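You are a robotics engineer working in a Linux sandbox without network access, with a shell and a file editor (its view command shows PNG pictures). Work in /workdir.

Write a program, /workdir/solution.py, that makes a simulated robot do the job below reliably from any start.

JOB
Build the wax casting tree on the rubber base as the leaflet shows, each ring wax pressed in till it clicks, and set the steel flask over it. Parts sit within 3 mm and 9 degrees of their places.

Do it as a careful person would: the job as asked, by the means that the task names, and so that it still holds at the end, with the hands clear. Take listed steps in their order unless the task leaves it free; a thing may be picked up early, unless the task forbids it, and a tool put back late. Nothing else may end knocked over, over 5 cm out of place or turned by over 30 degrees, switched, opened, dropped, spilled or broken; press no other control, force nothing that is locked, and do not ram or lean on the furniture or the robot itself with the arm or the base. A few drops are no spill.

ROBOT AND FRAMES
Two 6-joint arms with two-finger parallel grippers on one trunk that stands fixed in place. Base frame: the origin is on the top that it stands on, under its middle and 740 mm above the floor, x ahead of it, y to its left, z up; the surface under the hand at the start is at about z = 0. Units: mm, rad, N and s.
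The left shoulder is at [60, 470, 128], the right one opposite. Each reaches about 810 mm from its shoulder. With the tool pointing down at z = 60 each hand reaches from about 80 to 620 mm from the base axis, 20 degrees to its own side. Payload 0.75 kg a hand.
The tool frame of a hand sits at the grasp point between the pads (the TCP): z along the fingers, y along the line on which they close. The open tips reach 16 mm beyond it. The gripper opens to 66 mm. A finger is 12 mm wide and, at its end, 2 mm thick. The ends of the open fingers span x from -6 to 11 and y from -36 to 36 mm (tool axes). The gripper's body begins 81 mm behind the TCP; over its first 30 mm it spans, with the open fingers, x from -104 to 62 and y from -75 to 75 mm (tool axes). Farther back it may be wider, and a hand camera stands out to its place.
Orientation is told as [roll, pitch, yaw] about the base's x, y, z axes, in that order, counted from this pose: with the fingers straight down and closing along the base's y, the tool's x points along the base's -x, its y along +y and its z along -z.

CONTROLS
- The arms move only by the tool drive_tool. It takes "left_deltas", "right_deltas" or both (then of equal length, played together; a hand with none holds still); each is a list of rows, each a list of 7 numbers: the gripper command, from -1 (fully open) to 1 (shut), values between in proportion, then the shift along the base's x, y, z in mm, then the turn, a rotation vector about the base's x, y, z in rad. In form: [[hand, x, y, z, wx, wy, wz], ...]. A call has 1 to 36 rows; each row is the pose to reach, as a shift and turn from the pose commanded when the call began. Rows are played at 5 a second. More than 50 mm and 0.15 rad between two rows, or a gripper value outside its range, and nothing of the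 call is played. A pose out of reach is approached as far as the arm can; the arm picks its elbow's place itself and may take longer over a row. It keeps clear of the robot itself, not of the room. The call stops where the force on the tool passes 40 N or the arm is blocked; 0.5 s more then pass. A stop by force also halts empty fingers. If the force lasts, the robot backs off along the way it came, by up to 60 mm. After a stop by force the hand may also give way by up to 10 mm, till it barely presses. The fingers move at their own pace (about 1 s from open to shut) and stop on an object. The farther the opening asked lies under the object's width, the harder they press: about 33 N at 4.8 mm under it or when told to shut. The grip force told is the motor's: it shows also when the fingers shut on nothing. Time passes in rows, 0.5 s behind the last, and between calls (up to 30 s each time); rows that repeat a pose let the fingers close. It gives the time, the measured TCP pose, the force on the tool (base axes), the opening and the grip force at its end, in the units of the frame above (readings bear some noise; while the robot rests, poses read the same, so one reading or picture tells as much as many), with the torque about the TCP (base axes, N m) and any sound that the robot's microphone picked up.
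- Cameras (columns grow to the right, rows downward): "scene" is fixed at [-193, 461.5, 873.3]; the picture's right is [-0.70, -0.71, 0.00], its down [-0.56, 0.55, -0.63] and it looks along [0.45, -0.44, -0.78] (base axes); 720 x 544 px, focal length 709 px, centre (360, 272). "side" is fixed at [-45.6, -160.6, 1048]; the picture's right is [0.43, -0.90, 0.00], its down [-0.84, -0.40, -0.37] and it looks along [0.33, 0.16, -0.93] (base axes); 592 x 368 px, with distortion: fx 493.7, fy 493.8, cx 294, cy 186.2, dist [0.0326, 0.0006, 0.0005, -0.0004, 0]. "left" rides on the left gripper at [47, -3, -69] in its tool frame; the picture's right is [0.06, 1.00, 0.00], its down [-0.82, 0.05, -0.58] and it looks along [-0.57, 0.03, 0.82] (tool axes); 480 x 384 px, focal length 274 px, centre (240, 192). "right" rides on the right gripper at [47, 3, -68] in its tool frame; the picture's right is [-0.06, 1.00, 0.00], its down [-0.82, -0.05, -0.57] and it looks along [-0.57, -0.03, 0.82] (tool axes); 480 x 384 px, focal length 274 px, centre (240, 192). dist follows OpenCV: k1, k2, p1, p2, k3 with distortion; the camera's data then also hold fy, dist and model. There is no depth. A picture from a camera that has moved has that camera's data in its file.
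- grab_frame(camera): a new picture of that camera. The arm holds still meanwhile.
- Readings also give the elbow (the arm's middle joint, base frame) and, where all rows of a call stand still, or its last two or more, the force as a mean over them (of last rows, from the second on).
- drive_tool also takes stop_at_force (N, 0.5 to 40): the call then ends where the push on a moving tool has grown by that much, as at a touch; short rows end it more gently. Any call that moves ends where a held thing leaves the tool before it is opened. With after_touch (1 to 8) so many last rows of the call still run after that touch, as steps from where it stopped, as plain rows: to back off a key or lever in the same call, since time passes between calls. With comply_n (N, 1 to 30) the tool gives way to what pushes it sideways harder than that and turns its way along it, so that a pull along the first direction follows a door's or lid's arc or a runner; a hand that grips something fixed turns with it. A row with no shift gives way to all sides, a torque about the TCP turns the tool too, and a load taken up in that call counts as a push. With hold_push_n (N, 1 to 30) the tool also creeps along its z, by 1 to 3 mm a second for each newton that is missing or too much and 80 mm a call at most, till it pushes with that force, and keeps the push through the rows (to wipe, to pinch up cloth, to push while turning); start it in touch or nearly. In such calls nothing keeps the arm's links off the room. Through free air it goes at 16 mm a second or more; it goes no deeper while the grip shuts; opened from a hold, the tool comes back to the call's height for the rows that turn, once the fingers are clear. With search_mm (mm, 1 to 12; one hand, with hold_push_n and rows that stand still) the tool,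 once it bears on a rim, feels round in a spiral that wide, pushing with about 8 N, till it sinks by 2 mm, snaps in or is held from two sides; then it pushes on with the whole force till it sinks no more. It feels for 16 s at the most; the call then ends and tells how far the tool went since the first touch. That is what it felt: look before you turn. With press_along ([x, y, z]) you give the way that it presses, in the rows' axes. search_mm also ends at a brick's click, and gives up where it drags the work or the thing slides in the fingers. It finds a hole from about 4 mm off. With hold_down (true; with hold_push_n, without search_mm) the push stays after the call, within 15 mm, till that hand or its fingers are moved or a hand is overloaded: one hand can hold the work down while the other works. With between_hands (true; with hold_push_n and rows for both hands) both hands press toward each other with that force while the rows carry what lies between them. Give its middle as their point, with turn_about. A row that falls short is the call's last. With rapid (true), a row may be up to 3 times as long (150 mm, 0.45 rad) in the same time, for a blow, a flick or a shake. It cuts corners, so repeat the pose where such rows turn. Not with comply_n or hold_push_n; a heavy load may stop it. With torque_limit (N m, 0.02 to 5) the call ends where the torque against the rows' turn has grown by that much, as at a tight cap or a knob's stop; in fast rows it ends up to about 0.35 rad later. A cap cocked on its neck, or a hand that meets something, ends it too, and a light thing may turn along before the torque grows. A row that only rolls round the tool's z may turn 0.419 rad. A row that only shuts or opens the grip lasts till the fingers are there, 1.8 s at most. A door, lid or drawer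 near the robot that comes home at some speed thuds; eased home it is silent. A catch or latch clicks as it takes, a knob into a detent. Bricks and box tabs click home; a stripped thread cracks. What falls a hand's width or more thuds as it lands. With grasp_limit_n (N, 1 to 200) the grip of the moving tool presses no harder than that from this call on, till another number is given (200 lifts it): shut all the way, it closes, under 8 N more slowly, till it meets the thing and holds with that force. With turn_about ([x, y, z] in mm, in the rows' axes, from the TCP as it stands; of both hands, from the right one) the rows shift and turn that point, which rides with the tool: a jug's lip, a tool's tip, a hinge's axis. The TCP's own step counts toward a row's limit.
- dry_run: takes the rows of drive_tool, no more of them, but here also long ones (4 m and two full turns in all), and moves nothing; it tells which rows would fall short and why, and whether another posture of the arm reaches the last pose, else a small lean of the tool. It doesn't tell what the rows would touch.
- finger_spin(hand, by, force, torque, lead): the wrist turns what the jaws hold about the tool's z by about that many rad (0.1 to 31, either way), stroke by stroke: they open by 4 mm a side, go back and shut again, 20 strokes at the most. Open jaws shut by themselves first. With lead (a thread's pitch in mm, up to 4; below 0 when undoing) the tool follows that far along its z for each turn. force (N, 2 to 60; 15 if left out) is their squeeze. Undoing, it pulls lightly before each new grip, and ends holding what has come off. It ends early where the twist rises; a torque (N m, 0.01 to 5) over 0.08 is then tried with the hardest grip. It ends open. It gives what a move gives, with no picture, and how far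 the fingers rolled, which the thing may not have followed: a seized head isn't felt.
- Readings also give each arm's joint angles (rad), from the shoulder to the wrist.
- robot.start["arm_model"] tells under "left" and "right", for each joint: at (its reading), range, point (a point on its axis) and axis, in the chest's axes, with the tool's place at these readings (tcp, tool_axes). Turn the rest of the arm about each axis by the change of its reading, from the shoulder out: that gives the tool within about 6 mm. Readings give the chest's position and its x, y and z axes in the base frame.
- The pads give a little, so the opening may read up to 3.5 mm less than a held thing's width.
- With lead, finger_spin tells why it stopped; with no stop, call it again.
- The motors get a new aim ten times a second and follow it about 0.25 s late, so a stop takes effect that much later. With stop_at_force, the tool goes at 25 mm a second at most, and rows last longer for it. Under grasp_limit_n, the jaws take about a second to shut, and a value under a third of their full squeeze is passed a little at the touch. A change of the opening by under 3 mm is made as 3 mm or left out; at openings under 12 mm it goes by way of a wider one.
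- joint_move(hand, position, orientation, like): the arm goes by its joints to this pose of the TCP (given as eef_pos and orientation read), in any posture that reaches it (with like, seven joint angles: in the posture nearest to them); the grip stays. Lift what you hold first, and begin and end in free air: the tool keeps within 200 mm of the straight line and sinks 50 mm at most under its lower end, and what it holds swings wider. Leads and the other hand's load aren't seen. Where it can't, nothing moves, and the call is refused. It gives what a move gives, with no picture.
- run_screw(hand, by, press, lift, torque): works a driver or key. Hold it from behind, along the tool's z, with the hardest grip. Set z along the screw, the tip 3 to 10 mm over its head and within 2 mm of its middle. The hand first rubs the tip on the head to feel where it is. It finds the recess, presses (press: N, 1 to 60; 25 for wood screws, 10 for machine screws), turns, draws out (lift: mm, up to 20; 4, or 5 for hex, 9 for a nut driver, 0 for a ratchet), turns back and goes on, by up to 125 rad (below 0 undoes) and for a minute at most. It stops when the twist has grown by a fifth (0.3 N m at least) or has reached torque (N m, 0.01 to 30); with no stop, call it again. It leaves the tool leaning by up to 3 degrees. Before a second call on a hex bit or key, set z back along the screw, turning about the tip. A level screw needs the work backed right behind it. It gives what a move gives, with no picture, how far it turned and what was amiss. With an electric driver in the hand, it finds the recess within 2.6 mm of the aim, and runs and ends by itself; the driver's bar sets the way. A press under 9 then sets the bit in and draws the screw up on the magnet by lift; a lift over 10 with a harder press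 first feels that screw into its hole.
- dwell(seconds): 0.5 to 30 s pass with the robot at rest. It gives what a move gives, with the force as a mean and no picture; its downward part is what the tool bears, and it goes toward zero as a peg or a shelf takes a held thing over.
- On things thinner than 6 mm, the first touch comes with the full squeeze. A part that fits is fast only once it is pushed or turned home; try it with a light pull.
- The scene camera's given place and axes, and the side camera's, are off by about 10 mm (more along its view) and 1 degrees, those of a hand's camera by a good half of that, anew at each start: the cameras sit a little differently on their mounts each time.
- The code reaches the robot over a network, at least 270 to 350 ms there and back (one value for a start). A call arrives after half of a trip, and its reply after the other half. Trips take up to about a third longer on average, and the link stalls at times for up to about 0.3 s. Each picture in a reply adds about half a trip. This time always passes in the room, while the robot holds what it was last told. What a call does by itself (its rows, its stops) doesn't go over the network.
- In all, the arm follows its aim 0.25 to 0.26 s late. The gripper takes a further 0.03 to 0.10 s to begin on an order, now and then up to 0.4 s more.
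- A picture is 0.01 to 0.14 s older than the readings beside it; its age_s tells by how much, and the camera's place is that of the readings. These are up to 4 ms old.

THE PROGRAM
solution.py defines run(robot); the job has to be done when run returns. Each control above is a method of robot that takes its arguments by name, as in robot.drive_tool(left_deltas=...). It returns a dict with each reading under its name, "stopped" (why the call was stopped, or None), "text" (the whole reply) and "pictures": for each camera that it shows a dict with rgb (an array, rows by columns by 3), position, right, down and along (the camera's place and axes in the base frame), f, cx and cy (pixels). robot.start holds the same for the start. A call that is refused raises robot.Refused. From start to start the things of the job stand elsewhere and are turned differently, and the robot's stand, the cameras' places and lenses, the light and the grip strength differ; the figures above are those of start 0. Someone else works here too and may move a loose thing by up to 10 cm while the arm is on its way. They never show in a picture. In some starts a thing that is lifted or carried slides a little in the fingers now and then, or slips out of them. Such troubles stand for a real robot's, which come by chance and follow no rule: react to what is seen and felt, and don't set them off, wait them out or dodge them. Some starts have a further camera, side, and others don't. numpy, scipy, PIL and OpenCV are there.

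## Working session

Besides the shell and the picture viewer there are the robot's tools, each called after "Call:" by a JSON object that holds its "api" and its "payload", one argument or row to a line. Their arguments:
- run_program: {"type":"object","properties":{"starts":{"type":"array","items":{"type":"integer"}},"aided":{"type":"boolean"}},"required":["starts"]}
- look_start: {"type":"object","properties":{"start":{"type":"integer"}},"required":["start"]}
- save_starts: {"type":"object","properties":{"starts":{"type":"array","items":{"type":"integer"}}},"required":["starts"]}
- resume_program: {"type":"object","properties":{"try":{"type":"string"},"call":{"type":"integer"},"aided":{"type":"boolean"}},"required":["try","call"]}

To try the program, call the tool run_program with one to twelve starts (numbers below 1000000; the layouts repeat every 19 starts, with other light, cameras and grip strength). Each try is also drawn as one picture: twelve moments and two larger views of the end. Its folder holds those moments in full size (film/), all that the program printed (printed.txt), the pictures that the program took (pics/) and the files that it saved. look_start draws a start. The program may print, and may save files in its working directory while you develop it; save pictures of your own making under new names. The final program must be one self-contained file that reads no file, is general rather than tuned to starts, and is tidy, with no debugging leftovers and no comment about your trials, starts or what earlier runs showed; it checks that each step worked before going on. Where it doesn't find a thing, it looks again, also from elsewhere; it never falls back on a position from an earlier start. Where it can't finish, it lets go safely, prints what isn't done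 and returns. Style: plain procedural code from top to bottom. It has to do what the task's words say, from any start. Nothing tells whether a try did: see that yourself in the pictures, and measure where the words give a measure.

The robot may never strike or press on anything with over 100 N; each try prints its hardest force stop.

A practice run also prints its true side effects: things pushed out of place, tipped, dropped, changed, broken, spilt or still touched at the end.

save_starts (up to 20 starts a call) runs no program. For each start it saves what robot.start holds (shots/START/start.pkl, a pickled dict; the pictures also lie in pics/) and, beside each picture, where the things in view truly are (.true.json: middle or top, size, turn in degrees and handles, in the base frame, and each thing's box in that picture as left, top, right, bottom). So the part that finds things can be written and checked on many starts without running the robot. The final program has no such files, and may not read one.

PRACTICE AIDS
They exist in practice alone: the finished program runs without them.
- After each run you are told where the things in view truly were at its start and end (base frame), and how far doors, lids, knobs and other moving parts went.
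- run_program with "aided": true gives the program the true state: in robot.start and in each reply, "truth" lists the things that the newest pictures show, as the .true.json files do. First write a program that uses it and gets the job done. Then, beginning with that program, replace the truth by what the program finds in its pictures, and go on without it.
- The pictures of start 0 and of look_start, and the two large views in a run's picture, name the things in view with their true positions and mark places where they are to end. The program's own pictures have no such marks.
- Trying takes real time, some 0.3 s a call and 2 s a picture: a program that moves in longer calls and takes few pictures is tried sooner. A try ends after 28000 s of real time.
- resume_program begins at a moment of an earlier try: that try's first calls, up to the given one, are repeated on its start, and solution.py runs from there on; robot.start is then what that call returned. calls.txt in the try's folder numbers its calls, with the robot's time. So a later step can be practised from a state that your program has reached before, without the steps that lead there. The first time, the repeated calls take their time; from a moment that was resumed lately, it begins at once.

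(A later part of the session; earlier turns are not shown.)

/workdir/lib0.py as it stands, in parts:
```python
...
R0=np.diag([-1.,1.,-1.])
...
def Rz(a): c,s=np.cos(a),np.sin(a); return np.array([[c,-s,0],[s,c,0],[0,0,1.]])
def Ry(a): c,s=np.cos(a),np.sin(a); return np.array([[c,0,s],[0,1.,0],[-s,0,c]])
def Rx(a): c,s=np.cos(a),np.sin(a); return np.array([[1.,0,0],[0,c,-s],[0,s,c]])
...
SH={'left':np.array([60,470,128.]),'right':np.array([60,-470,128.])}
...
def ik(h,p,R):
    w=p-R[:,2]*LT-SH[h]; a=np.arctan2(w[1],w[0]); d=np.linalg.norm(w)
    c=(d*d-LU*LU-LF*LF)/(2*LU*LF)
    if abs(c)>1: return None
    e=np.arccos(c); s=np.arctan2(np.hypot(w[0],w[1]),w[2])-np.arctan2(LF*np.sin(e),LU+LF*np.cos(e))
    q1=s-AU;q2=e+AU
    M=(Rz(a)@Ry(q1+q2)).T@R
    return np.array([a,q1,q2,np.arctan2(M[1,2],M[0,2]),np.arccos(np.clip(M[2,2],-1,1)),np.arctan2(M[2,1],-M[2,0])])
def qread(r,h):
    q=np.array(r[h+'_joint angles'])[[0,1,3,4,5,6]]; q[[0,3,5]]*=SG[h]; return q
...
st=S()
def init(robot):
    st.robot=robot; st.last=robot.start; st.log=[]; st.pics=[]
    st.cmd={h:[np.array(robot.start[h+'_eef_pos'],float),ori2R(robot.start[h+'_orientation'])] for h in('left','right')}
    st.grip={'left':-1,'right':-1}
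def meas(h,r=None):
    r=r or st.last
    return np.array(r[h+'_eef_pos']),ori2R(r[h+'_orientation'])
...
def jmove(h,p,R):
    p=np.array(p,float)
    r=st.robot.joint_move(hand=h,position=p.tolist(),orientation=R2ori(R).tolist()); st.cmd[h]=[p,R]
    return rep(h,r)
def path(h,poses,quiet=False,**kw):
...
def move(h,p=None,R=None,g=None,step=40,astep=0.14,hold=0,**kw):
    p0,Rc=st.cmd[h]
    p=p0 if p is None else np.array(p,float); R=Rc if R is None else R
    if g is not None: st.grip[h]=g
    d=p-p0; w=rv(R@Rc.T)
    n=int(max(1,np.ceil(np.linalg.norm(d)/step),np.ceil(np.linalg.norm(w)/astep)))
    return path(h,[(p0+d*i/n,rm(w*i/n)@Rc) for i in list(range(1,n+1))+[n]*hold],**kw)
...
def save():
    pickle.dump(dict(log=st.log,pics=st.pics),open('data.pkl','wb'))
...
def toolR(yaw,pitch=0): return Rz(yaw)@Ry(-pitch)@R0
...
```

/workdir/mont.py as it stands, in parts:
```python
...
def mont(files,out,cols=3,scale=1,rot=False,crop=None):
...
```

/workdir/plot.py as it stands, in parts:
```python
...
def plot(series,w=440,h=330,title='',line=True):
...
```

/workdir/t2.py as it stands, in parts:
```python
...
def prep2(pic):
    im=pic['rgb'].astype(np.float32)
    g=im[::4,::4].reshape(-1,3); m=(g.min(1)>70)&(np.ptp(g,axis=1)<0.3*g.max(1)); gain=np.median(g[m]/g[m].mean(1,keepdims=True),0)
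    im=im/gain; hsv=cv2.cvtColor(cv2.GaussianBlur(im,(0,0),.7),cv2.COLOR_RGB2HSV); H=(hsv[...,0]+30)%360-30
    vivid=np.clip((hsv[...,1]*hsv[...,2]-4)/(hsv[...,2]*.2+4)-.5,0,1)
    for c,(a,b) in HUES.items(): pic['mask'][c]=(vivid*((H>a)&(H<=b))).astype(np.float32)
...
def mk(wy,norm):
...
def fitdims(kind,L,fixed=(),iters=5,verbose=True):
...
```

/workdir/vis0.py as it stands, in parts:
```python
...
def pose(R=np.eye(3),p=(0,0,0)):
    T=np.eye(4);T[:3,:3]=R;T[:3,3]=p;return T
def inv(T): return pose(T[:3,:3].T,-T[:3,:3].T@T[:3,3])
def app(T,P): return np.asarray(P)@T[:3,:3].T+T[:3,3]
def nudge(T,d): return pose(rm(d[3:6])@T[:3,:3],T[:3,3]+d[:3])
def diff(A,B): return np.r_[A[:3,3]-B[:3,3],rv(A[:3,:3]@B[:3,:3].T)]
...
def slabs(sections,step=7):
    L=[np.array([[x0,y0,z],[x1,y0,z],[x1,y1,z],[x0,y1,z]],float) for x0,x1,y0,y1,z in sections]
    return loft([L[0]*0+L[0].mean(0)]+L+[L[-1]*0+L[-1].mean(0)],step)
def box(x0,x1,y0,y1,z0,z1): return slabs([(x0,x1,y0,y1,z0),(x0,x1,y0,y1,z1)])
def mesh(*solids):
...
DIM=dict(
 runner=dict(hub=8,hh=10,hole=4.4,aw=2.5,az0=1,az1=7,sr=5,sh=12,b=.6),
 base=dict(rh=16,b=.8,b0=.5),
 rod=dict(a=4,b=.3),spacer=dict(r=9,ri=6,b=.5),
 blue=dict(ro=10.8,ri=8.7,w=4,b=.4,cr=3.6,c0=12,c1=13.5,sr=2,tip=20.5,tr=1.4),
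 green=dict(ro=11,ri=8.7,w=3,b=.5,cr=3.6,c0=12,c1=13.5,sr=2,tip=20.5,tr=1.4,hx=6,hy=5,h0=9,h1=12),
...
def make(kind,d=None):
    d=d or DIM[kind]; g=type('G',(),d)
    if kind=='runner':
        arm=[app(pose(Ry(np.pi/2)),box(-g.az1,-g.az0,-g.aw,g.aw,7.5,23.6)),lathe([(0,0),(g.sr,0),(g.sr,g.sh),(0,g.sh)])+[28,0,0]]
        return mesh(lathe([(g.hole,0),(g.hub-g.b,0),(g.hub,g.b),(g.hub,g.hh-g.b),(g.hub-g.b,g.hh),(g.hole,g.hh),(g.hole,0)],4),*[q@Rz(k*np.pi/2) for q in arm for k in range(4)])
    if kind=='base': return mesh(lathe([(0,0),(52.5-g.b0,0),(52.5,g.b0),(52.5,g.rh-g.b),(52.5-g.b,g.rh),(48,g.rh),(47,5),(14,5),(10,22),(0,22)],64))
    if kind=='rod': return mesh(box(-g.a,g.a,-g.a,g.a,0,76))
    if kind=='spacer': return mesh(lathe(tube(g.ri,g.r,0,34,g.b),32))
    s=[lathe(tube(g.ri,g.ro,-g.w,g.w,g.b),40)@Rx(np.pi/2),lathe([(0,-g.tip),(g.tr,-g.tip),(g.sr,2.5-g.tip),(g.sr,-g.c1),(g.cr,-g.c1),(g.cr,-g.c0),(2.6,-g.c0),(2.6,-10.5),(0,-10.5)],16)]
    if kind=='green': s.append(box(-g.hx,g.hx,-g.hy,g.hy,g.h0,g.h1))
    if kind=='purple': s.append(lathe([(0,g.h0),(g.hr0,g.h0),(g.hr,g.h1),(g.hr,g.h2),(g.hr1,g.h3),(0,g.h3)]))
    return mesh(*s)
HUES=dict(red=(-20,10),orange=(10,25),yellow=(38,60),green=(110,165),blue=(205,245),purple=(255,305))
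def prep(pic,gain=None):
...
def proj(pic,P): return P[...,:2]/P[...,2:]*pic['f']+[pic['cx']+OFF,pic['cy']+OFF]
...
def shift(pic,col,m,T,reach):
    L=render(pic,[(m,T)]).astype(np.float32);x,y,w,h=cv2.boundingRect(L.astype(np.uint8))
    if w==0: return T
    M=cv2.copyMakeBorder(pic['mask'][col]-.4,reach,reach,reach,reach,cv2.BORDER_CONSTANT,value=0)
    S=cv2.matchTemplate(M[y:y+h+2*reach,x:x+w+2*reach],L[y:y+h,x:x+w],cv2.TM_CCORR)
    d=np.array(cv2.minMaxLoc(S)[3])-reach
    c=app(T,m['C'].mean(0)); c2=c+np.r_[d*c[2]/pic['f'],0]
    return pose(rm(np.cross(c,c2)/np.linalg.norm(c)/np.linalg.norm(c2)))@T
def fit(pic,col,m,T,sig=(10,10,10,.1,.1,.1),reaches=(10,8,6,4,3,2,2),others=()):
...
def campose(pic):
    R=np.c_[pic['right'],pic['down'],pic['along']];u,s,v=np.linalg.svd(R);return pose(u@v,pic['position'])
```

View /tmp/a.png

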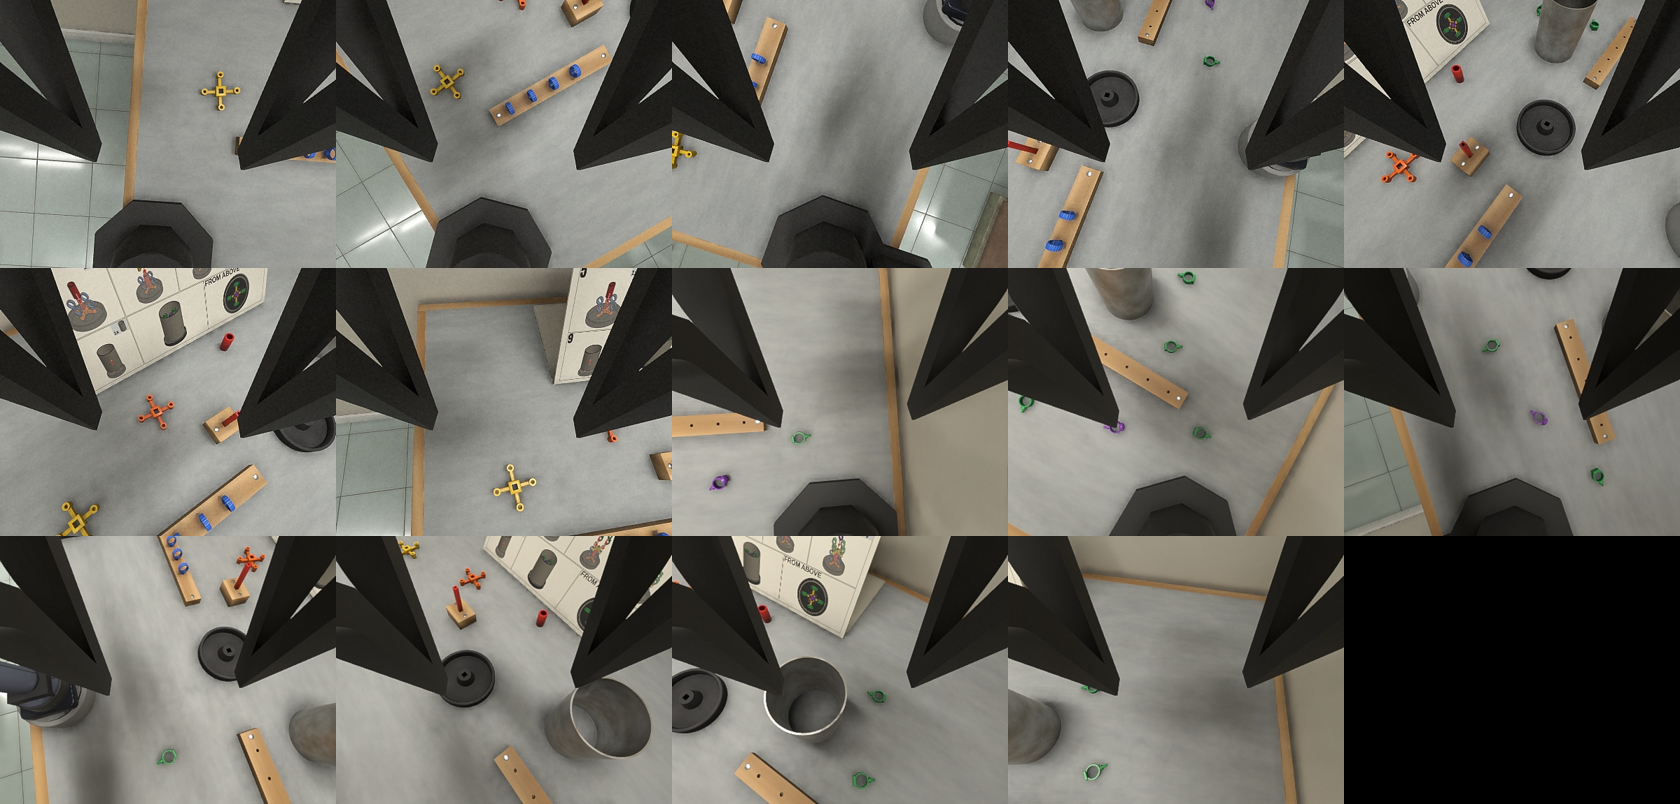

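```bash
cd /workdir && cat > t3.py <<'E'
from vis0 import *;from mont import *
import vis0,json,sys
from t2 import mk,prep2,fitdims
import t2
vis0.edges=mk(.3,.3);HUES['wood']=(24,42)
DIM['runner'].update(hub=8.4,hh=12,hole=4.4,aw=3,az0=.8,az1=6,sr=5.2,sh=12,b=.55)
DIM['base'].update(rh=16.5,b=.7,b0=.05)
DIM['green'].update(ro=10.6,ri=8.6,w=3.8,b=.6,cr=3.6,c0=11.7,c1=14,sr=2,tip=21,tr=1.5,hx=6.5,hy=4.9,h0=8.7,h1=12)
DIM['purple'].update(ro=10.6,ri=8.6,w=3.8,b=.6,cr=3.6,c0=11.7,c1=14,sr=2,tip=21,tr=1.5,hr=7,hr0=4.6,hr1=4.7,h0=8.3,h1=10.5,h2=13,h3=14.8)
DIM['blue'].update(ro=10.8,ri=8.4,w=3.9,b=.7,cr=3.6,c0=11.7,c1=14,sr=2,tip=21,tr=1.5)
DIM['rack']=dict(a=15,l=112,h=16);DIM['block']=dict(a=18,l=24,h=22)
DIM['finger']=dict(w0=6,t0=2,wf=24,wn=24,i1=2,t1=20)
omake=make
def make2(kind,d=None):
    d=d or DIM[kind];g=type('G',(),d)
    if kind in('rack','block'): return mesh(box(-g.a,g.a,-g.l,g.l,0,g.h))
    return omake(kind,d)
t2.make=make2
def fingers(op,d=None):
    g=type('G',(),d or DIM['finger'])
    F=slabs([(-g.w0,g.w0,0,g.t0,16),(-g.wf,g.wn,g.i1,g.t1,-50),(-28,31,g.i1+.3,24,-62),(-28,31,g.i1+.5,24,-81)])+[0,op/2,0]
    return mesh(F,(F*[1,-1,1])[:,::-1])
M={k:make2(k) for k in DIM if k!='finger'}
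rad=np.radians
def world(s):
    W=[]
    for t in json.load(open(f'shots/{s}/pics/000_scene.true.json'))['things']:
        n=t['name'];x,y,z=t['centre'];R=Rz(rad(t['yaw']));c=n.split()[0]
        if 'base' in n: W.append(('base','black',pose(R,[x,y,0])))
        elif 'runner' in n: W.append(('runner',c,pose(R,[x,y,0])))
        elif 'spacer' in n: W.append(('spacer',c,pose(R,[x,y,0])))
        elif 'rod' in n: W+=[('rod',c,pose(R,[x,y,4])),('block','wood',pose(p=[x,y,0])),('rack','wood',pose(p=[x-90,230,0])),('rack','wood',pose(p=[x-90,-250,0]))]
        elif c=='blue': W.append((c,c,pose(R,[x,y,29.7])))
        elif 'ring' in n: W.append((c,c,pose(R@Rx(rad(t['tilt'])),[x,y,z])@pose(p=[0,0,4.4 if c=='green' else 3])))
    return W
if __name__=='__main__':
 ALL={};RK={'rack':[],'block':[]}
 for s in (0,6,10):
    P=[p for p in pickle.load(open(f'runs/007_start{s}/data.pkl','rb'))['pics'] if p['cam']!='scene'];W=world(s);obs=[];FT={}
    for i,p in enumerate(P):
        prep(p);prep2(p);h=p['cam'];hand=pose(*meas(h,p['read'])[::-1]);C=campose(p);op=p['read'][h+'_opening'];fm=fingers(op)
        if h not in FT:
            T=shift(p,'black',fm,inv(C)@hand,30);f=fit(p,'black',fm,T,sig=(5,5,5,.03,.03,.03),reaches=(20,15,10,6,4,3));FT[h]=f['T'];print(s,h,inv(f['T'])[:3,3],f['score'])
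        items=[(M[k],inv(C)@T) for k,c,T in W];o=[]
        for j,(k,c,T) in enumerate(W):
            if k not in('base','runner','rack','block','spacer'): continue
            T=items[j][1];u=proj(p,T[:3,3])
            if T[2,3]<50 or T[2,3]>450 or (abs(u-[240,192])>[235,190]).any(): continue
            T2=shift(p,c,M[k],T,25);D=T2@inv(T)
            oth=[(m,D@t) for jj,(m,t) in enumerate(items) if jj!=j and np.linalg.norm(t[:3,3]-T[:3,3])<100]+[(fm,FT[h])]
            f=fit(p,c,M[k],T2,others=oth,sig=(15,15,15,.06,.06,.06))
            if f and f['score']>.85 and f['ln'].sum()>80: o.append((j,f['T'],f['H'],f['bias']))
            if f and f['score']>.6 and k in RK and T[2,3]<280 and i%3==0: RK[k].append(({**p,'mask':{'wood':p['mask']['wood']}},c,f['T'],oth))
        obs.append(dict(h=h,hand=hand,C=C,o=o,tag=p['tag'],read=p['read'],cmd=p['cmd'][h]))
        for k in('mask','chroma','luma'): del p[k]
    ALL[s]=(W,obs);print(s,sum(len(o['o']) for o in obs))
 pickle.dump(ALL,open('/tmp/obs.pkl','wb'))
 for k in RK: print(len(RK[k]));fitdims(k,RK[k],('a',))
E
time python3 t3.py
```

```text
0 left [ 37.469  -2.432 -58.594] 0.6718423303126048
0 right [ 49.601   0.13  -64.85 ] 0.6382144567148841
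0 228
6 left [ 41.867   0.093 -57.011] 0.7404081222524129
6 right [ 49.556   2.344 -61.86 ] 0.6742015119373375
6 246
10 left [ 42.959   0.219 -55.001] 0.7053695354551187
10 right [ 44.778  -5.708 -67.118] 0.6861428622775485
10 276
59
rack score 0.949 rms 0.153 bias -0.00+-0.07 a=15.00 l=105.65 h=16.28
12
block score 0.948 rms 0.177 bias 0.00+-0.01 a=18.00 l=22.51 h=21.68
real	0m38.979s
user	0m38.224s
sys	0m1.256s
```

```bash
cd /workdir && sed -i "s/a=15,l=112,h=16/a=15,l=105.6,h=16.2/; s/a=18,l=24,h=22/a=18,l=22.5,h=21.7/; s/^ for k in RK: print.*//" t3.py && python3 t3.py >/dev/null && cat > t4.py <<'E'
from vis0 import *
from scipy.optimize import least_squares
ALL=pickle.load(open('/tmp/obs.pkl','rb'))
def frames(h,q):
    R0_=Rz(q[0]);R1=R0_@Ry(q[1]);e=SH[h]+R1@[59.5,0,300];R2=R1@Ry(q[2]);w=e+R2[:,2]*LF;R3=R2@Rz(q[3]);R4=R3@Ry(q[4]);R5=R4@Rz(q[5])
    return np.array([SH[h],SH[h],e,w,w,w]),np.array([R0_[:,2],R1[:,1],R2[:,1],R3[:,2],R4[:,1],R5[:,2]]),pose(R5,w+R5[:,2]*LT)
def jacob(h,q):
    P,A,T=frames(h,q);return np.r_[np.cross(A,T[:3,3]-P).T,A.T]
def grav(h,q):
    P,A,T=frames(h,q);t=np.zeros(6)
    for n,m,c in((2,.8,.3*P[1]+.7*P[2]),(3,.75,.4*P[2]+.6*P[3]),(6,.85,app(T,[-12,0,-115]))):
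        t[:n]+=(np.cross(c-P[:n],[0,0,-9.81e-3*m])*A[:n]).sum(1)
    return t
if __name__=='__main__':
  OUT={}
  for s,(W,obs) in ALL.items():
    obs=[o for o in obs if o['o']];ids=sorted({x[0] for o in obs for x in o['o']});n=len(ids)
    X=np.zeros((n,4));Cs=[o['C'] for o in obs]
    def res(C,x,j,T):
        Tw=nudge(W[j][2],[x[0],x[1],0,0,0,x[2]]);Tc=inv(C)@Tw;Tc[:3,3]/=(1+x[3]);return diff(Tc,T)
    for it in range(8):
        sg=np.array([[5,5,1e-4,.05] if W[j][0]=='rack' else [.3,.3,.005,1e-3 if W[j][0]=='base' else .05] for j in ids]).ravel()
        N=4*n+6*len(obs);A=np.zeros((N,N));b=np.zeros(N);A[:4*n,:4*n]=np.diag(sg**-2);b[:4*n]=-X.ravel()*sg**-2;chi=[]
        for i,o in enumerate(obs):
            I=4*n+6*i+np.arange(6);w=np.array([20,20,20,.1,.1,.1])**-2;A[I,I]+=w;b[I]-=w*diff(Cs[i],o['C'])
            for j,T,H,bias in o['o']:
                k=ids.index(j);H=H[:6,:6]-np.outer(H[:6,6],H[6,:6])/(H[6,6]+25);r=res(Cs[i],X[k],j,T)
                J=np.array([(res(nudge(Cs[i],e[:6]),X[k]+e[6:],j,T)-r)/1e-5 for e in np.eye(10)*1e-5]).T
                c=r@H@r;chi.append(c);H=H/(1+c/30) if it>1 else H
                II=np.r_[I,4*k+np.arange(4)];A[np.ix_(II,II)]+=J.T@H@J;b[II]-=J.T@H@r
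        d=np.linalg.solve(A,b);X+=d[:4*n].reshape(n,4);Cs=[nudge(C,d[4*n+6*i:]) for i,C in enumerate(Cs)]
    print(s,np.percentile(chi,[50,90]),[(W[j][0],X[k].round(3).tolist()) for k,j in enumerate(ids)])
    for i,o in enumerate(obs): o['Ct']=Cs[i];I=4*n+6*i;o['A']=A[I:I+6,I:I+6]
    OUT[s]=obs
  pickle.dump(OUT,open('/tmp/obs2.pkl','wb'))
E
python3 t4.py
cat > t5.py <<'E'
from t4 import *;from plot import *;from mont import *
O=pickle.load(open('/tmp/obs2.pkl','rb'))
def feats(o,model):
    q=o['q'];F=[np.eye(6)]
    if 'g' in model: F.append(np.diag(o['g'])[:,1:5])
    if 's' in model: F+=[np.diag(np.sin(q)),np.diag(np.cos(q))]
    if 'l' in model: F+=[np.diag(q)]
    if 'e' in model: F+=[np.diag(np.tanh((q-ik(o['h'],*o['cmd'])-[0,.015,.008,0,0,0])/.004))]
    if 'b' in model: F+=[np.diag(np.tanh(o['g']/.05))[:,3:]]
    return np.hstack(F)
def solve(obs,model,sn=np.array([2,2,2,3,3,3])*1e-3):
    h=obs[0]['h'];Mt=inv(obs[0]['hand'])@obs[0]['C'];F=[feats(o,model) for o in obs];n=F[0].shape[1];x=np.zeros(6+n);sg=np.r_[[5]*3,[.015]*3,[.05]*n]
    for it in range(4):
        A=np.diag(sg**-2.);b=-x*sg**-2.;R=[];cost=(x**2/sg**2).sum();E=[]
        for o,f in zip(obs,F):
            g=lambda m,dq:diff(frames(h,o['q']+f@x[6:]+dq)[2]@nudge(Mt,x[:6]+m),o['Ct'])
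            r=g(0,0);J=np.array([(g(e[:6],e[6:])-r)/1e-5 for e in np.eye(12)*1e-5]).T;Jq=J[:,6:]
            S=np.linalg.inv(o['A'])*4+Jq@np.diag(sn**2)@Jq.T+np.diag([.01]*3+[1e-7]*3);Si=np.linalg.inv(S);JJ=np.c_[J[:,:6],Jq@f];c=r@Si@r;cost+=20*np.log(1+c/20);Si/=1+c/20
            A+=JJ.T@Si@JJ;b-=JJ.T@Si@r;R.append(r);E.append(-np.linalg.solve(Jq,r))
        x+=np.linalg.solve(A,b)
    return x,np.array(R),np.array(E),cost,nudge(Mt,x[:6])
if __name__=='__main__':
  ims=[]
  for s,obs0 in O.items():
    for h in('left','right'):
        obs=[o for o in obs0 if o['h']==h]
        for o in obs: o['q']=ik(h,o['hand'][:3,3],o['hand'][:3,:3]);o['g']=grav(h,o['q'])
        good=np.array([np.sqrt(np.diag(np.linalg.inv(o['A']))[3:].max())<.003 for o in obs])
        print(s,h,len(obs),good.sum(),{m:round(solve(obs,m)[3]) for m in('','g','gs','gl','ge','gb','gseb')})
        x,R,E,c,Mt=solve(obs,'g');print('  mount',Mt[:3,3],x[3:6],'off',x[6:12],'g',x[12:],'rms',R[good].std(0),E[good].std(0))
E
python3 t5.py
```

```text
0 [ 1.485 12.134] [('base', [0.097, -0.507, -0.008, -0.005]), ('block', [0.289, 0.141, 0.0, 0.09]), ('rack', [0.048, 0.455, -0.0, 0.038]), ('rack', [0.336, -0.881, 0.0, 0.04]), ('runner', [-0.609, 0.56, 0.01, -0.02]), ('spacer', [0.529, -0.42, -0.0, -0.015]), ('runner', [-0.248, 0.247, 0.005, -0.025])]
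6 [1.497 9.625] [('base', [0.526, -0.781, -0.002, -0.003]), ('block', [-0.163, 0.356, 0.002, 0.089]), ('rack', [-0.249, 0.436, -0.0, 0.036]), ('rack', [-0.042, -2.148, 0.0, 0.041]), ('runner', [-0.777, 0.44, 0.005, -0.022]), ('spacer', [0.523, -0.316, -0.0, -0.01]), ('runner', [-0.071, 0.295, -0.004, -0.02])]
10 [ 2.163 16.043] [('base', [-0.46, -0.549, 0.012, -0.004]), ('block', [-0.014, 0.432, 0.001, 0.09]), ('rack', [-0.751, 1.189, -0.0, 0.044]), ('rack', [-0.646, -2.342, 0.0, 0.035]), ('runner', [0.172, -0.441, -0.006, -0.019]), ('spacer', [-0.39, -0.112, -0.0, -0.035]), ('runner', [0.706, 0.683, -0.001, -0.015])]
0 left 51 18 {'': 242, 'g': 238, 'gs': 218, 'gl': 224, 'ge': 231, 'gb': 238, 'gseb': 213}
  mount [ 43.729  -3.793 -65.131] [-0.007 -0.002  0.001] off [-0.001  0.006  0.006 -0.009 -0.004  0.005] g [-0.    -0.001  0.002 -0.006] rms [1.331 1.755 1.253 0.007 0.006 0.002] [0.007 0.008 0.008 0.005 0.007 0.007]
0 right 49 8 {'': 196, 'g': 180, 'gs': 164, 'gl': 168, 'ge': 175, 'gb': 177, 'gseb': 160}
  mount [ 55.822   3.374 -73.256] [-0.008 -0.007  0.003] off [ 0.002 -0.015  0.021  0.014 -0.028  0.037] g [ 0.001 -0.002  0.007 -0.009] rms [0.834 0.797 0.644 0.004 0.003 0.001] [0.003 0.006 0.009 0.004 0.006 0.007]
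6 left 50 19 {'': 213, 'g': 212, 'gs': 194, 'gl': 205, 'ge': 208, 'gb': 208, 'gseb': 181}
  mount [ 44.993  -1.747 -63.133] [-0.002  0.013  0.   ] off [ 0.026  0.    -0.014 -0.051  0.026  0.005] g [-0.     0.001 -0.002  0.001] rms [1.154 1.149 0.56  0.004 0.004 0.002] [0.006 0.009 0.01  0.007 0.008 0.009]
6 right 48 4 {'': 193, 'g': 176, 'gs': 157, 'gl': 161, 'ge': 172, 'gb': 170, 'gseb': 149}
  mount [ 54.697   6.542 -71.748] [-0.009  0.001  0.   ] off [ 0.021 -0.007  0.01  -0.044 -0.035  0.021] g [ 0.001  0.001  0.01  -0.013] rms [0.833 0.499 1.179 0.004 0.005 0.001] [0.003 0.003 0.008 0.006 0.008 0.004]
10 left 51 28 {'': 145, 'g': 142, 'gs': 120, 'gl': 122, 'ge': 140, 'gb': 141, 'gseb': 117}
  mount [ 47.143  -3.267 -61.946] [ 0.008  0.001 -0.   ] off [ 0.008 -0.008  0.014 -0.017 -0.001 -0.009] g [ 0.    -0.002  0.001 -0.004] rms [0.989 0.796 0.822 0.003 0.003 0.002] [0.005 0.004 0.006 0.005 0.006 0.008]
10 right 50 6 {'': 272, 'g': 268, 'gs': 254, 'gl': 256, 'ge': 258, 'gb': 267, 'gseb': 247}
  mount [ 47.936  -1.834 -72.364] [ 0.005  0.003 -0.004] off [ 0.003  0.006 -0.032 -0.029  0.029 -0.07 ] g [ 0.     0.006 -0.    -0.   ] rms [1.04  0.761 0.843 0.002 0.004 0.001] [0.002 0.005 0.008 0.007 0.008 0.009]
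```

```bash
cd /workdir && sed -i "s/a=15,l=105.6,h=16.2/a=15.7,l=110,h=16.5/; s/a=18,l=22.5,h=21.7/a=19.8,l=24.8,h=23.8/; s/hub=8.4,hh=12,hole=4.4,aw=3,az0=.8,az1=6,sr=5.2,sh=12/hub=8.3,hh=11.95,hole=4.3,aw=2.9,az0=.8,az1=5.95,sr=5.15,sh=11.95/" t3.py && sed -i 's/+\[28,0,0\]/+[27.5,0,0]/; s/7.5,23.6/7.5,23.3/' vis0.py && python3 t3.py >/dev/null && python3 t4.py && cat > t6.py <<'E'
from t5 import *
MT={}
for s,obs0 in O.items():
    for h in('left','right'):
        obs=[o for o in obs0 if o['h']==h]
        for o in obs: o['q']=ik(h,o['hand'][:3,3],o['hand'][:3,:3]);o['g']=grav(h,o['q'])
        x,R,E,c,Mt=solve(obs,'g');MT[s,h]=Mt
        print(s,h,'mount',Mt[:3,3],x[3:6],'g',x[12:],[round(solve(obs,m,np.ones(6)*sn)[3]) for sn in(1e-4,1e-3,2e-3) for m in('g','gs','ge')])
        # residual at a point 230 ahead of the camera (well observed)
        Rp=np.array([r[:3]+np.cross(r[3:],o['Ct'][:3,2]*230) for r,o in zip(R,obs)])
        near=[i for i,o in enumerate(obs) if o['tag']=='near']
        print('   all',1.48*np.median(abs(Rp),0),'near diffs',np.std([Rp[i]-Rp[i-1] for i in near],0),np.std([R[i,3:]-R[i-1,3:] for i in near],0))
pickle.dump(MT,open('/tmp/mt.pkl','wb'))
E
python3 t6.py
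```

```text
0 [1.189 8.293] [('base', [0.043, -0.567, -0.008, -0.005]), ('block', [0.295, 0.095, -0.0, -0.006]), ('rack', [0.05, 0.431, -0.0, -0.001]), ('rack', [0.274, -0.99, -0.0, -0.0]), ('runner', [-0.577, 0.607, 0.01, -0.005]), ('spacer', [0.506, -0.412, -0.0, -0.017]), ('runner', [-0.206, 0.305, 0.005, -0.009])]
6 [1.097 5.7  ] [('base', [0.46, -0.764, -0.002, -0.003]), ('block', [-0.123, 0.368, 0.001, -0.007]), ('rack', [-0.113, 0.419, -0.0, -0.004]), ('rack', [-0.046, -2.434, 0.0, 0.003]), ('runner', [-0.727, 0.433, 0.005, -0.006]), ('spacer', [0.528, -0.368, -0.0, -0.01]), ('runner', [-0.095, 0.325, -0.004, -0.005])]
10 [2.077 9.214] [('base', [-0.405, -0.59, 0.012, -0.004]), ('block', [0.083, 0.387, 0.001, -0.006]), ('rack', [-0.583, 1.061, 0.0, 0.005]), ('rack', [-0.632, -2.193, 0.0, -0.002]), ('runner', [0.24, -0.383, -0.006, -0.004]), ('spacer', [-0.728, -0.08, 0.0, -0.013]), ('runner', [0.821, 0.676, -0.001, 0.0])]
0 left mount [ 43.633  -3.589 -65.282] [-0.006 -0.002  0.001] g [-0.    -0.     0.001 -0.008] [782, 692, 742, 377, 349, 360, 254, 239, 246]
   all [0.654 0.882 1.067] near diffs [0.804 1.163 0.732] [0.005 0.002 0.002]
0 right mount [ 55.803   3.416 -73.275] [-0.008 -0.007  0.003] g [ 0.001 -0.002  0.007 -0.007] [756, 682, 753, 337, 299, 329, 212, 194, 206]
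   all [0.773 0.939 1.25 ] near diffs [2.76  2.729 5.984] [0.014 0.006 0.007]
6 left mount [ 45.209  -2.001 -62.996] [-0.003  0.012  0.001] g [ 0.     0.003 -0.002 -0.   ] [942, 868, 915, 417, 396, 409, 263, 246, 257]
   all [0.818 1.115 1.029] near diffs [0.692 0.614 1.018] [0.003 0.005 0.002]
6 right mount [ 55.103   6.656 -72.655] [-0.009  0.002  0.   ] g [ 0.001  0.001  0.007 -0.015] [962, 783, 904, 400, 327, 385, 213, 179, 206]
   all [0.859 1.385 1.099] near diffs [0.719 1.252 0.835] [0.008 0.007 0.002]
10 left mount [ 47.15   -3.499 -62.408] [ 0.007  0.001 -0.   ] g [ 0.    -0.001  0.001 -0.005] [926, 630, 881, 306, 236, 299, 165, 138, 162]
   all [0.69  0.78  0.676] near diffs [0.518 0.702 0.577] [0.002 0.002 0.002]
10 right mount [ 48.209  -1.718 -72.649] [ 0.005  0.003 -0.004] g [ 0.     0.005 -0.001 -0.   ] [935, 831, 891, 437, 401, 417, 300, 284, 290]
   all [1.44  1.409 1.422] near diffs [0.848 4.783 1.078] [0.004 0.003 0.003]
```

```bash
cd /workdir && cat > t7.py <<'E'
from t5 import *
ims=[]
for s,obs0 in O.items():
    for h in('left','right'):
        obs=[o for o in obs0 if o['h']==h]
        M0=inv(obs[0]['hand'])@obs[0]['C'];D=np.array([diff(inv(o['hand'])@o['C'],M0) for o in obs]);M0=nudge(M0,D.mean(0))
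        print(s,h,M0[:3,3],D.std(0)*[1,1,1,1e3,1e3,1e3],end=' ')
        for mode in range(3):
            for o in obs:
                T=o['hand'] if mode==0 else o['C']@inv(M0)
                o['q']=ik(h,T[:3,3],T[:3,:3]) if mode!=1 else qread(o['read'],h);o['g']=grav(h,o['q'])
            print(round(solve(obs,'g',np.ones(6)*1e-3)[3]),end=' ')
        print([round(solve(obs,'g',np.ones(6)*.5e-3+np.eye(6)[j]*4e-3)[3]) for j in range(6)])
E
python3 t7.py
```

```text
0 left [ 46.834  -3.431 -68.166] [0.676 0.352 0.477 1.187 1.816 1.188] 377 388 294 [363, 330, 339, 351, 361, 359]
0 right [ 47.055   2.572 -68.187] [0.325 0.293 0.527 1.26  1.419 1.174] 337 347 277 [353, 281, 271, 292, 322, 360]
6 left [ 47.47   -2.647 -68.101] [0.296 0.473 0.438 1.089 1.612 0.897] 417 455 410 [523, 563, 449, 467, 406, 547]
6 right [ 47.17    2.962 -68.262] [0.303 0.32  0.435 1.931 1.579 1.305] 400 380 332 [456, 431, 314, 387, 327, 475]
10 left [ 47.572  -3.295 -68.052] [0.467 0.548 0.433 1.168 1.599 1.306] 306 323 218 [262, 303, 267, 260, 262, 285]
10 right [ 47.212   2.727 -68.218] [0.426 0.41  0.634 1.707 1.899 1.47 ] 437 454 399 [448, 455, 393, 448, 405, 492]
```

```bash
cd /workdir && cat > t8.py <<'E'
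from t3 import *
from scipy.optimize import least_squares
MT=pickle.load(open('/tmp/mt.pkl','rb'))
# silhouette lines of the fingers: A outer near edge, B tip edge, C inner far edge
def lines(g,op):
    w0,t0,wf,wn,i1,t1,i0,zt,x0=g;L=[]
    for s in(-1,1):
        y=lambda u:s*(op/2+u)
        L+=[([x0+w0,y(t0),zt],[wn,y(t1),-50],.04,.6),([x0+w0,y(i0),zt],[x0-w0,y(i0),zt],.15,.85),([x0-w0,y(i0),zt],[-wf,y(i1),-50],.03,.9)]
    return L
def resid(p,g,Mt):
    r=[]
    for a,b,t0,t1 in lines(g,p['op']):
        u=proj(p,app(inv(Mt),np.array(a)+np.linspace(t0,t1,8 if t0>.1 else 25)[:,None]*(np.array(b)-a)))
        from scipy.ndimage import map_coordinates
        r.append(map_coordinates(p['sd'],u.T[::-1],order=1,mode='constant'))
    return np.concatenate(r)
D=[]
for s in(0,6,10):
    P=pickle.load(open(f'runs/007_start{s}/data.pkl','rb'))['pics']
    for h in('left','right'):
        for p in [p for p in P if p['cam']==h][1:4]:
            p['op']=p['read'][h+'_opening'];Y=cv2.resize(p['rgb'].mean(2).astype(np.float32),None,fx=4,fy=4,interpolation=cv2.INTER_CUBIC)
            m=(Y<78).astype(np.uint8);sd=cv2.distanceTransform(1-m,cv2.DIST_L2,5)-cv2.distanceTransform(m,cv2.DIST_L2,5)
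            p['sd']=cv2.resize(sd,None,fx=.25,fy=.25,interpolation=cv2.INTER_AREA).astype(float)/4;D.append(((s,h),p))
K=list(MT);g0=np.array([6,2,24,24,2,20,0,16,0.])
def F(x,sp):
    return np.concatenate([resid(p,x[:9],nudge(MT[k],x[9+6*K.index(k):])) for k,p in D]+[x[9:]/np.tile([sp]*3+[.004]*3,6)])
x=np.r_[g0,np.zeros(36)]
for fs,sp in((10,.1),(3,.3),(.5,1)): x=least_squares(F,x,args=(sp,),loss='soft_l1' if fs>1 else 'cauchy',f_scale=fs,x_scale=np.r_[np.ones(9),np.tile([1]*3+[.01]*3,6)],max_nfev=30).x;print(x[:9],np.percentile(abs(F(x,sp)),[50,75,90]))
print(x[9:].reshape(-1,6))
for k,p in D: r=resid(p,x[:9],nudge(MT[k],x[9+6*K.index(k):]));print(k,p['op'],np.array([np.median(a) for a in np.split(r,[25,33,58,83,91])]))
E
python3 t8.py
```

```text
[ 4.869  1.858 25.105 21.8    6.742 30.909 -0.056 14.994  4.178] [0.262 0.516 0.832]
[ 4.873  1.917 24.838 21.905  6.677 30.654 -0.043 15.036  3.995] [0.132 0.258 0.444]
[ 4.876  1.876 24.644 21.839  6.643 30.638 -0.048 14.764  3.949] [0.124 0.222 0.401]
[[ 0.211  0.739  0.727  0.    -0.003 -0.002]
 [-0.545 -0.087 -0.013  0.003  0.002 -0.004]
 [ 0.909 -0.777 -2.956 -0.002 -0.002  0.   ]
 [-0.068 -0.551  2.383  0.005  0.    -0.001]
 [-0.315  0.152  0.578 -0.002  0.     0.004]
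 [ 0.169  0.457 -1.701 -0.     0.003  0.01 ]]
(0, 'left') 65.9 [-0.035 -0.07  -0.086 -0.022  0.123  0.156]
(0, 'left') 33.0 [-0.11   0.156 -0.16   0.074 -0.104 -0.057]
(0, 'left') 13.0 [-0.063  0.346  0.     0.179 -0.005 -0.014]
(0, 'right') 65.9 [-0.066 -0.074 -0.098 -0.028 -0.074  0.039]
(0, 'right') 33.0 [ 0.025 -0.075 -0.707  0.023 -0.043 -0.033]
(0, 'right') 13.0 [ 0.081  0.2    0.179 -0.024  0.16   0.09 ]
(6, 'left') 66.0 [-0.09   0.082 -0.098 -0.048  0.158  0.081]
(6, 'left') 33.0 [-0.054  0.193 -0.164  0.021  0.067 -0.111]
(6, 'left') 13.0 [-0.098  0.183 -0.21   0.16  -0.018 -0.179]
(6, 'right') 66.0 [ 0.009 -0.04   0.173 -0.018 -0.058  0.052]
(6, 'right') 33.0 [ 0.053 -0.077 -0.011 -0.077 -0.186 -0.194]
(6, 'right') 13.0 [ 0.233 -0.049  0.023 -0.146  0.054 -0.129]
(10, 'left') 66.0 [ 0.061 -0.15   0.066  0.131  0.078  0.162]
(10, 'left') 33.0 [-0.129  0.063 -0.079 -0.105 -0.505 -0.133]
(10, 'left') 13.0 [ 0.105  0.279  0.     0.058 -0.038  0.049]
(10, 'right') 66.0 [ 0.154 -1.65   0.034  0.091 -0.517 -0.121]
(10, 'right') 33.0 [-0.071 -0.092  0.027 -0.076  0.113  0.246]
(10, 'right') 13.0 [ 0.126  0.646  0.499 -0.072  0.658  0.348]
```

```bash
cd /workdir
cat > t9.py <<'E'
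from t4 import *;from plot import *;from mont import *
ims=[]
for s in(0,6,10):
  L=pickle.load(open(f'runs/007_start{s}/data.pkl','rb'))['log']
  for h in('left','right'):
    l=[x for x in L if x[0]==h]
    qc=np.array([ik(h,p,R) for h,p,R,r in l]);qm=np.array([ik(h,*meas(h,r)) for h,p,R,r in l])
    tau=np.array([(jacob(h,q)*np.array([1e-3]*3+[1]*3)[:,None]).T@np.r_[r[h+'_ft_force'],r[h+'_torque']] for q,(h,p,R,r) in zip(qm,l)]);g=np.array([grav(h,q) for q in qm])
    e=(qm-qc)[1:]*1e3;dq=np.diff(qc,axis=0);tau=tau[1:];g=g[1:];ok=(abs(dq).max(1)>.05)&(abs(e).max(1)<70)
    out=[]
    for j in range(6):
        A=np.c_[tau[:,j],g[:,j],np.ones(len(e))][ok];c=np.linalg.lstsq(A,e[ok,j],rcond=1e-3)[0]
        B=np.c_[np.tanh(dq[:,j]/.02),g[:,j],np.ones(len(e))][ok];b=np.linalg.lstsq(B,e[ok,j],rcond=1e-3)[0]
        out.append('%s %.1f | %s %.1f'%(c.round(1),(A@c-e[ok,j]).std(),b.round(1),(B@b-e[ok,j]).std()))
        if s==0 and h=='right': ims.append(plot([(tau[ok,j],e[ok,j])],title='tau-e %d'%j,line=False,w=320,h=260));ims.append(plot([(np.clip(dq[ok,j],-.4,.4),e[ok,j])],title='dq-e %d'%j,line=False,w=320,h=260))
    print(s,h,ok.sum());print('\n'.join('   '+'      '.join(out[k:k+2]) for k in(0,2,4)))
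mont(ims[::2]+ims[1::2],'/tmp/a.png',6)
E
python3 t9.py
```

```text
0 left 68
   [-0.1  0.   5.6] 8.8 | [-1.6  0.   5.7] 8.7      [ 3.2  1.7 -6.8] 13.3 | [-11.6   3.1 -11. ] 9.4
   [  3.    2.6 -18.1] 13.9 | [ -8.    1.1 -12. ] 13.3      [ 5. 23. -6.] 12.2 | [-5.5 13.6 -6.3] 11.7
   [-1.2  9.  14.5] 14.1 | [-5.1  3.  14.2] 13.5      [-25.3 372.4   5.9] 11.7 | [ -1.1 377.5   6.2] 11.7
0 right 59
   [-0.   0.  -4.5] 7.5 | [ 0.6  0.  -4.5] 7.5      [  2.1   2.  -11.2] 13.6 | [-12.2   3.4 -18.5] 9.1
   [  2.7 -13.7  40.7] 13.7 | [ -8.5 -13.4  39.2] 13.0      [  3.7 -17.5  10.1] 12.9 | [ -6.9 -25.7   9.7] 12.1
   [-1.  29.3 21.2] 14.1 | [-2.2 26.6 21. ] 14.0      [-42.9 342.4  -5.4] 10.5 | [ -1.9 352.8  -5.2] 10.4
6 left 70
   [-1.5  0.   6.2] 6.7 | [-3.4  0.   6. ] 6.3      [ 5.4  1.2 -8.9] 13.1 | [-12.4   2.5 -14.3] 8.7
   [  3.2 -16.3  58.8] 12.1 | [ -8.4 -14.7  52.4] 11.6      [ 2.6 11.8 -9. ] 12.4 | [-6.1  2.7 -8.6] 11.7
   [-1.  26.9 11.6] 11.0 | [-3.9 22.1 11.1] 10.5      [-73.6 296.1   5.9] 10.4 | [ -1.9 287.6   5.4] 10.6
6 right 58
   [ 1.5  0.  -4.5] 6.3 | [-1.9  0.  -4.6] 6.2      [  0.6   2.1 -12.3] 11.1 | [-10.8   3.2 -15.9] 6.2
   [  2.6  23.  -91.6] 10.7 | [ -8.1  24.3 -97. ] 10.0      [6.2 5.  8.3] 11.3 | [-9.6 -9.   8.7] 9.7
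   [ -0.2 -10.4  10.3] 11.3 | [ -5.1 -18.9  10.3] 10.3      [-43.3 294.8  -4.2] 8.4 | [ -1.3 296.2  -4.1] 8.5
10 left 64
   [-0.3  0.   6. ] 6.8 | [-2.9  0.   5.8] 6.5      [  1.8   2.9 -11.5] 12.5 | [-11.8   4.5 -19.9] 7.6
   [  3.    0.8 -15.2] 11.0 | [ -7.8   2.  -19.8] 11.3      [ -5.3  11.3 -11.4] 12.2 | [ -6.1  -0.8 -10.5] 11.6
   [-0.8  2.2 17.3] 11.4 | [-3.6 -0.1 17.1] 10.9      [-34.4 379.1   7.9] 10.9 | [ -1.1 373.5   7.9] 10.9
10 right 26
   [ 1.1  0.  -6. ] 6.1 | [-1.8  0.  -6.1] 6.0      [ -0.3   4.1 -13.9] 12.3 | [-10.6   4.6 -18.2] 8.4
   [ -0.3  10.9 -57.4] 18.0 | [ -1.6  14.2 -69.8] 17.9      [-8.   2.2 16. ] 5.9 | [-3.1  0.8 15.5] 5.7
   [  1.5 -14.6  20.9] 16.1 | [ -4.3 -18.5  19.5] 16.0      [-114.5  -99.6   13.2] 27.4 | [ -6.5 -41.3  12.4] 27.3
```

View /tmp/a.png

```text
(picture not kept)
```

```bash
cd /workdir && cat > solution.py <<'E'
import os,sys,time
sys.path.insert(0,'/workdir')
from lib0 import *
def run(robot):
  try:
    init(robot)
    h='left'
    P=np.array([150,90,40.]);R=toolR(-1.3)
    jmove('right',[330,-300,250],R0)
    jmove(h,P+[0,0,100],R);jmove(h,P,R)
    move(h,g=1)
    for z in (36,32,28,24,20,16,12,6,0,-10,-20,0,20,30,40,50):
        move(h,[150,90,z],step=4,hold=2)
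    print('stop_at_force')
    r=move(h,[150,90,-5],step=2,stop_at_force=6);print(r['text'][:300])
    move(h,hold=2)
    move(h,st.cmd[h][0]+[0,0,40])
    jmove(h,P,R)
    print('hold push')
    r=move(h,hold=20,hold_push_n=3);print(r['text'][:200],[k for k in r if not k.startswith(('left_','right_'))])
    move(h,hold=2)
    r=move(h,hold=20,hold_push_n=15);print(r['text'][:200])
    move(h,hold=2)
    r=move(h,hold=20,hold_push_n=8,search_mm=3);print({k:v for k,v in r.items() if not k.startswith(('left_','right_','text','truth'))})
    move(h,hold=2)
    move(h,st.cmd[h][0]+[0,0,40])
    jmove(h,P+[0,0,40],R)
    jmove(h,P+[0,0,40],R)
    jmove(h,P+[1,0,40],R)
  finally:
    save()
E
```

```text
(no output)
```

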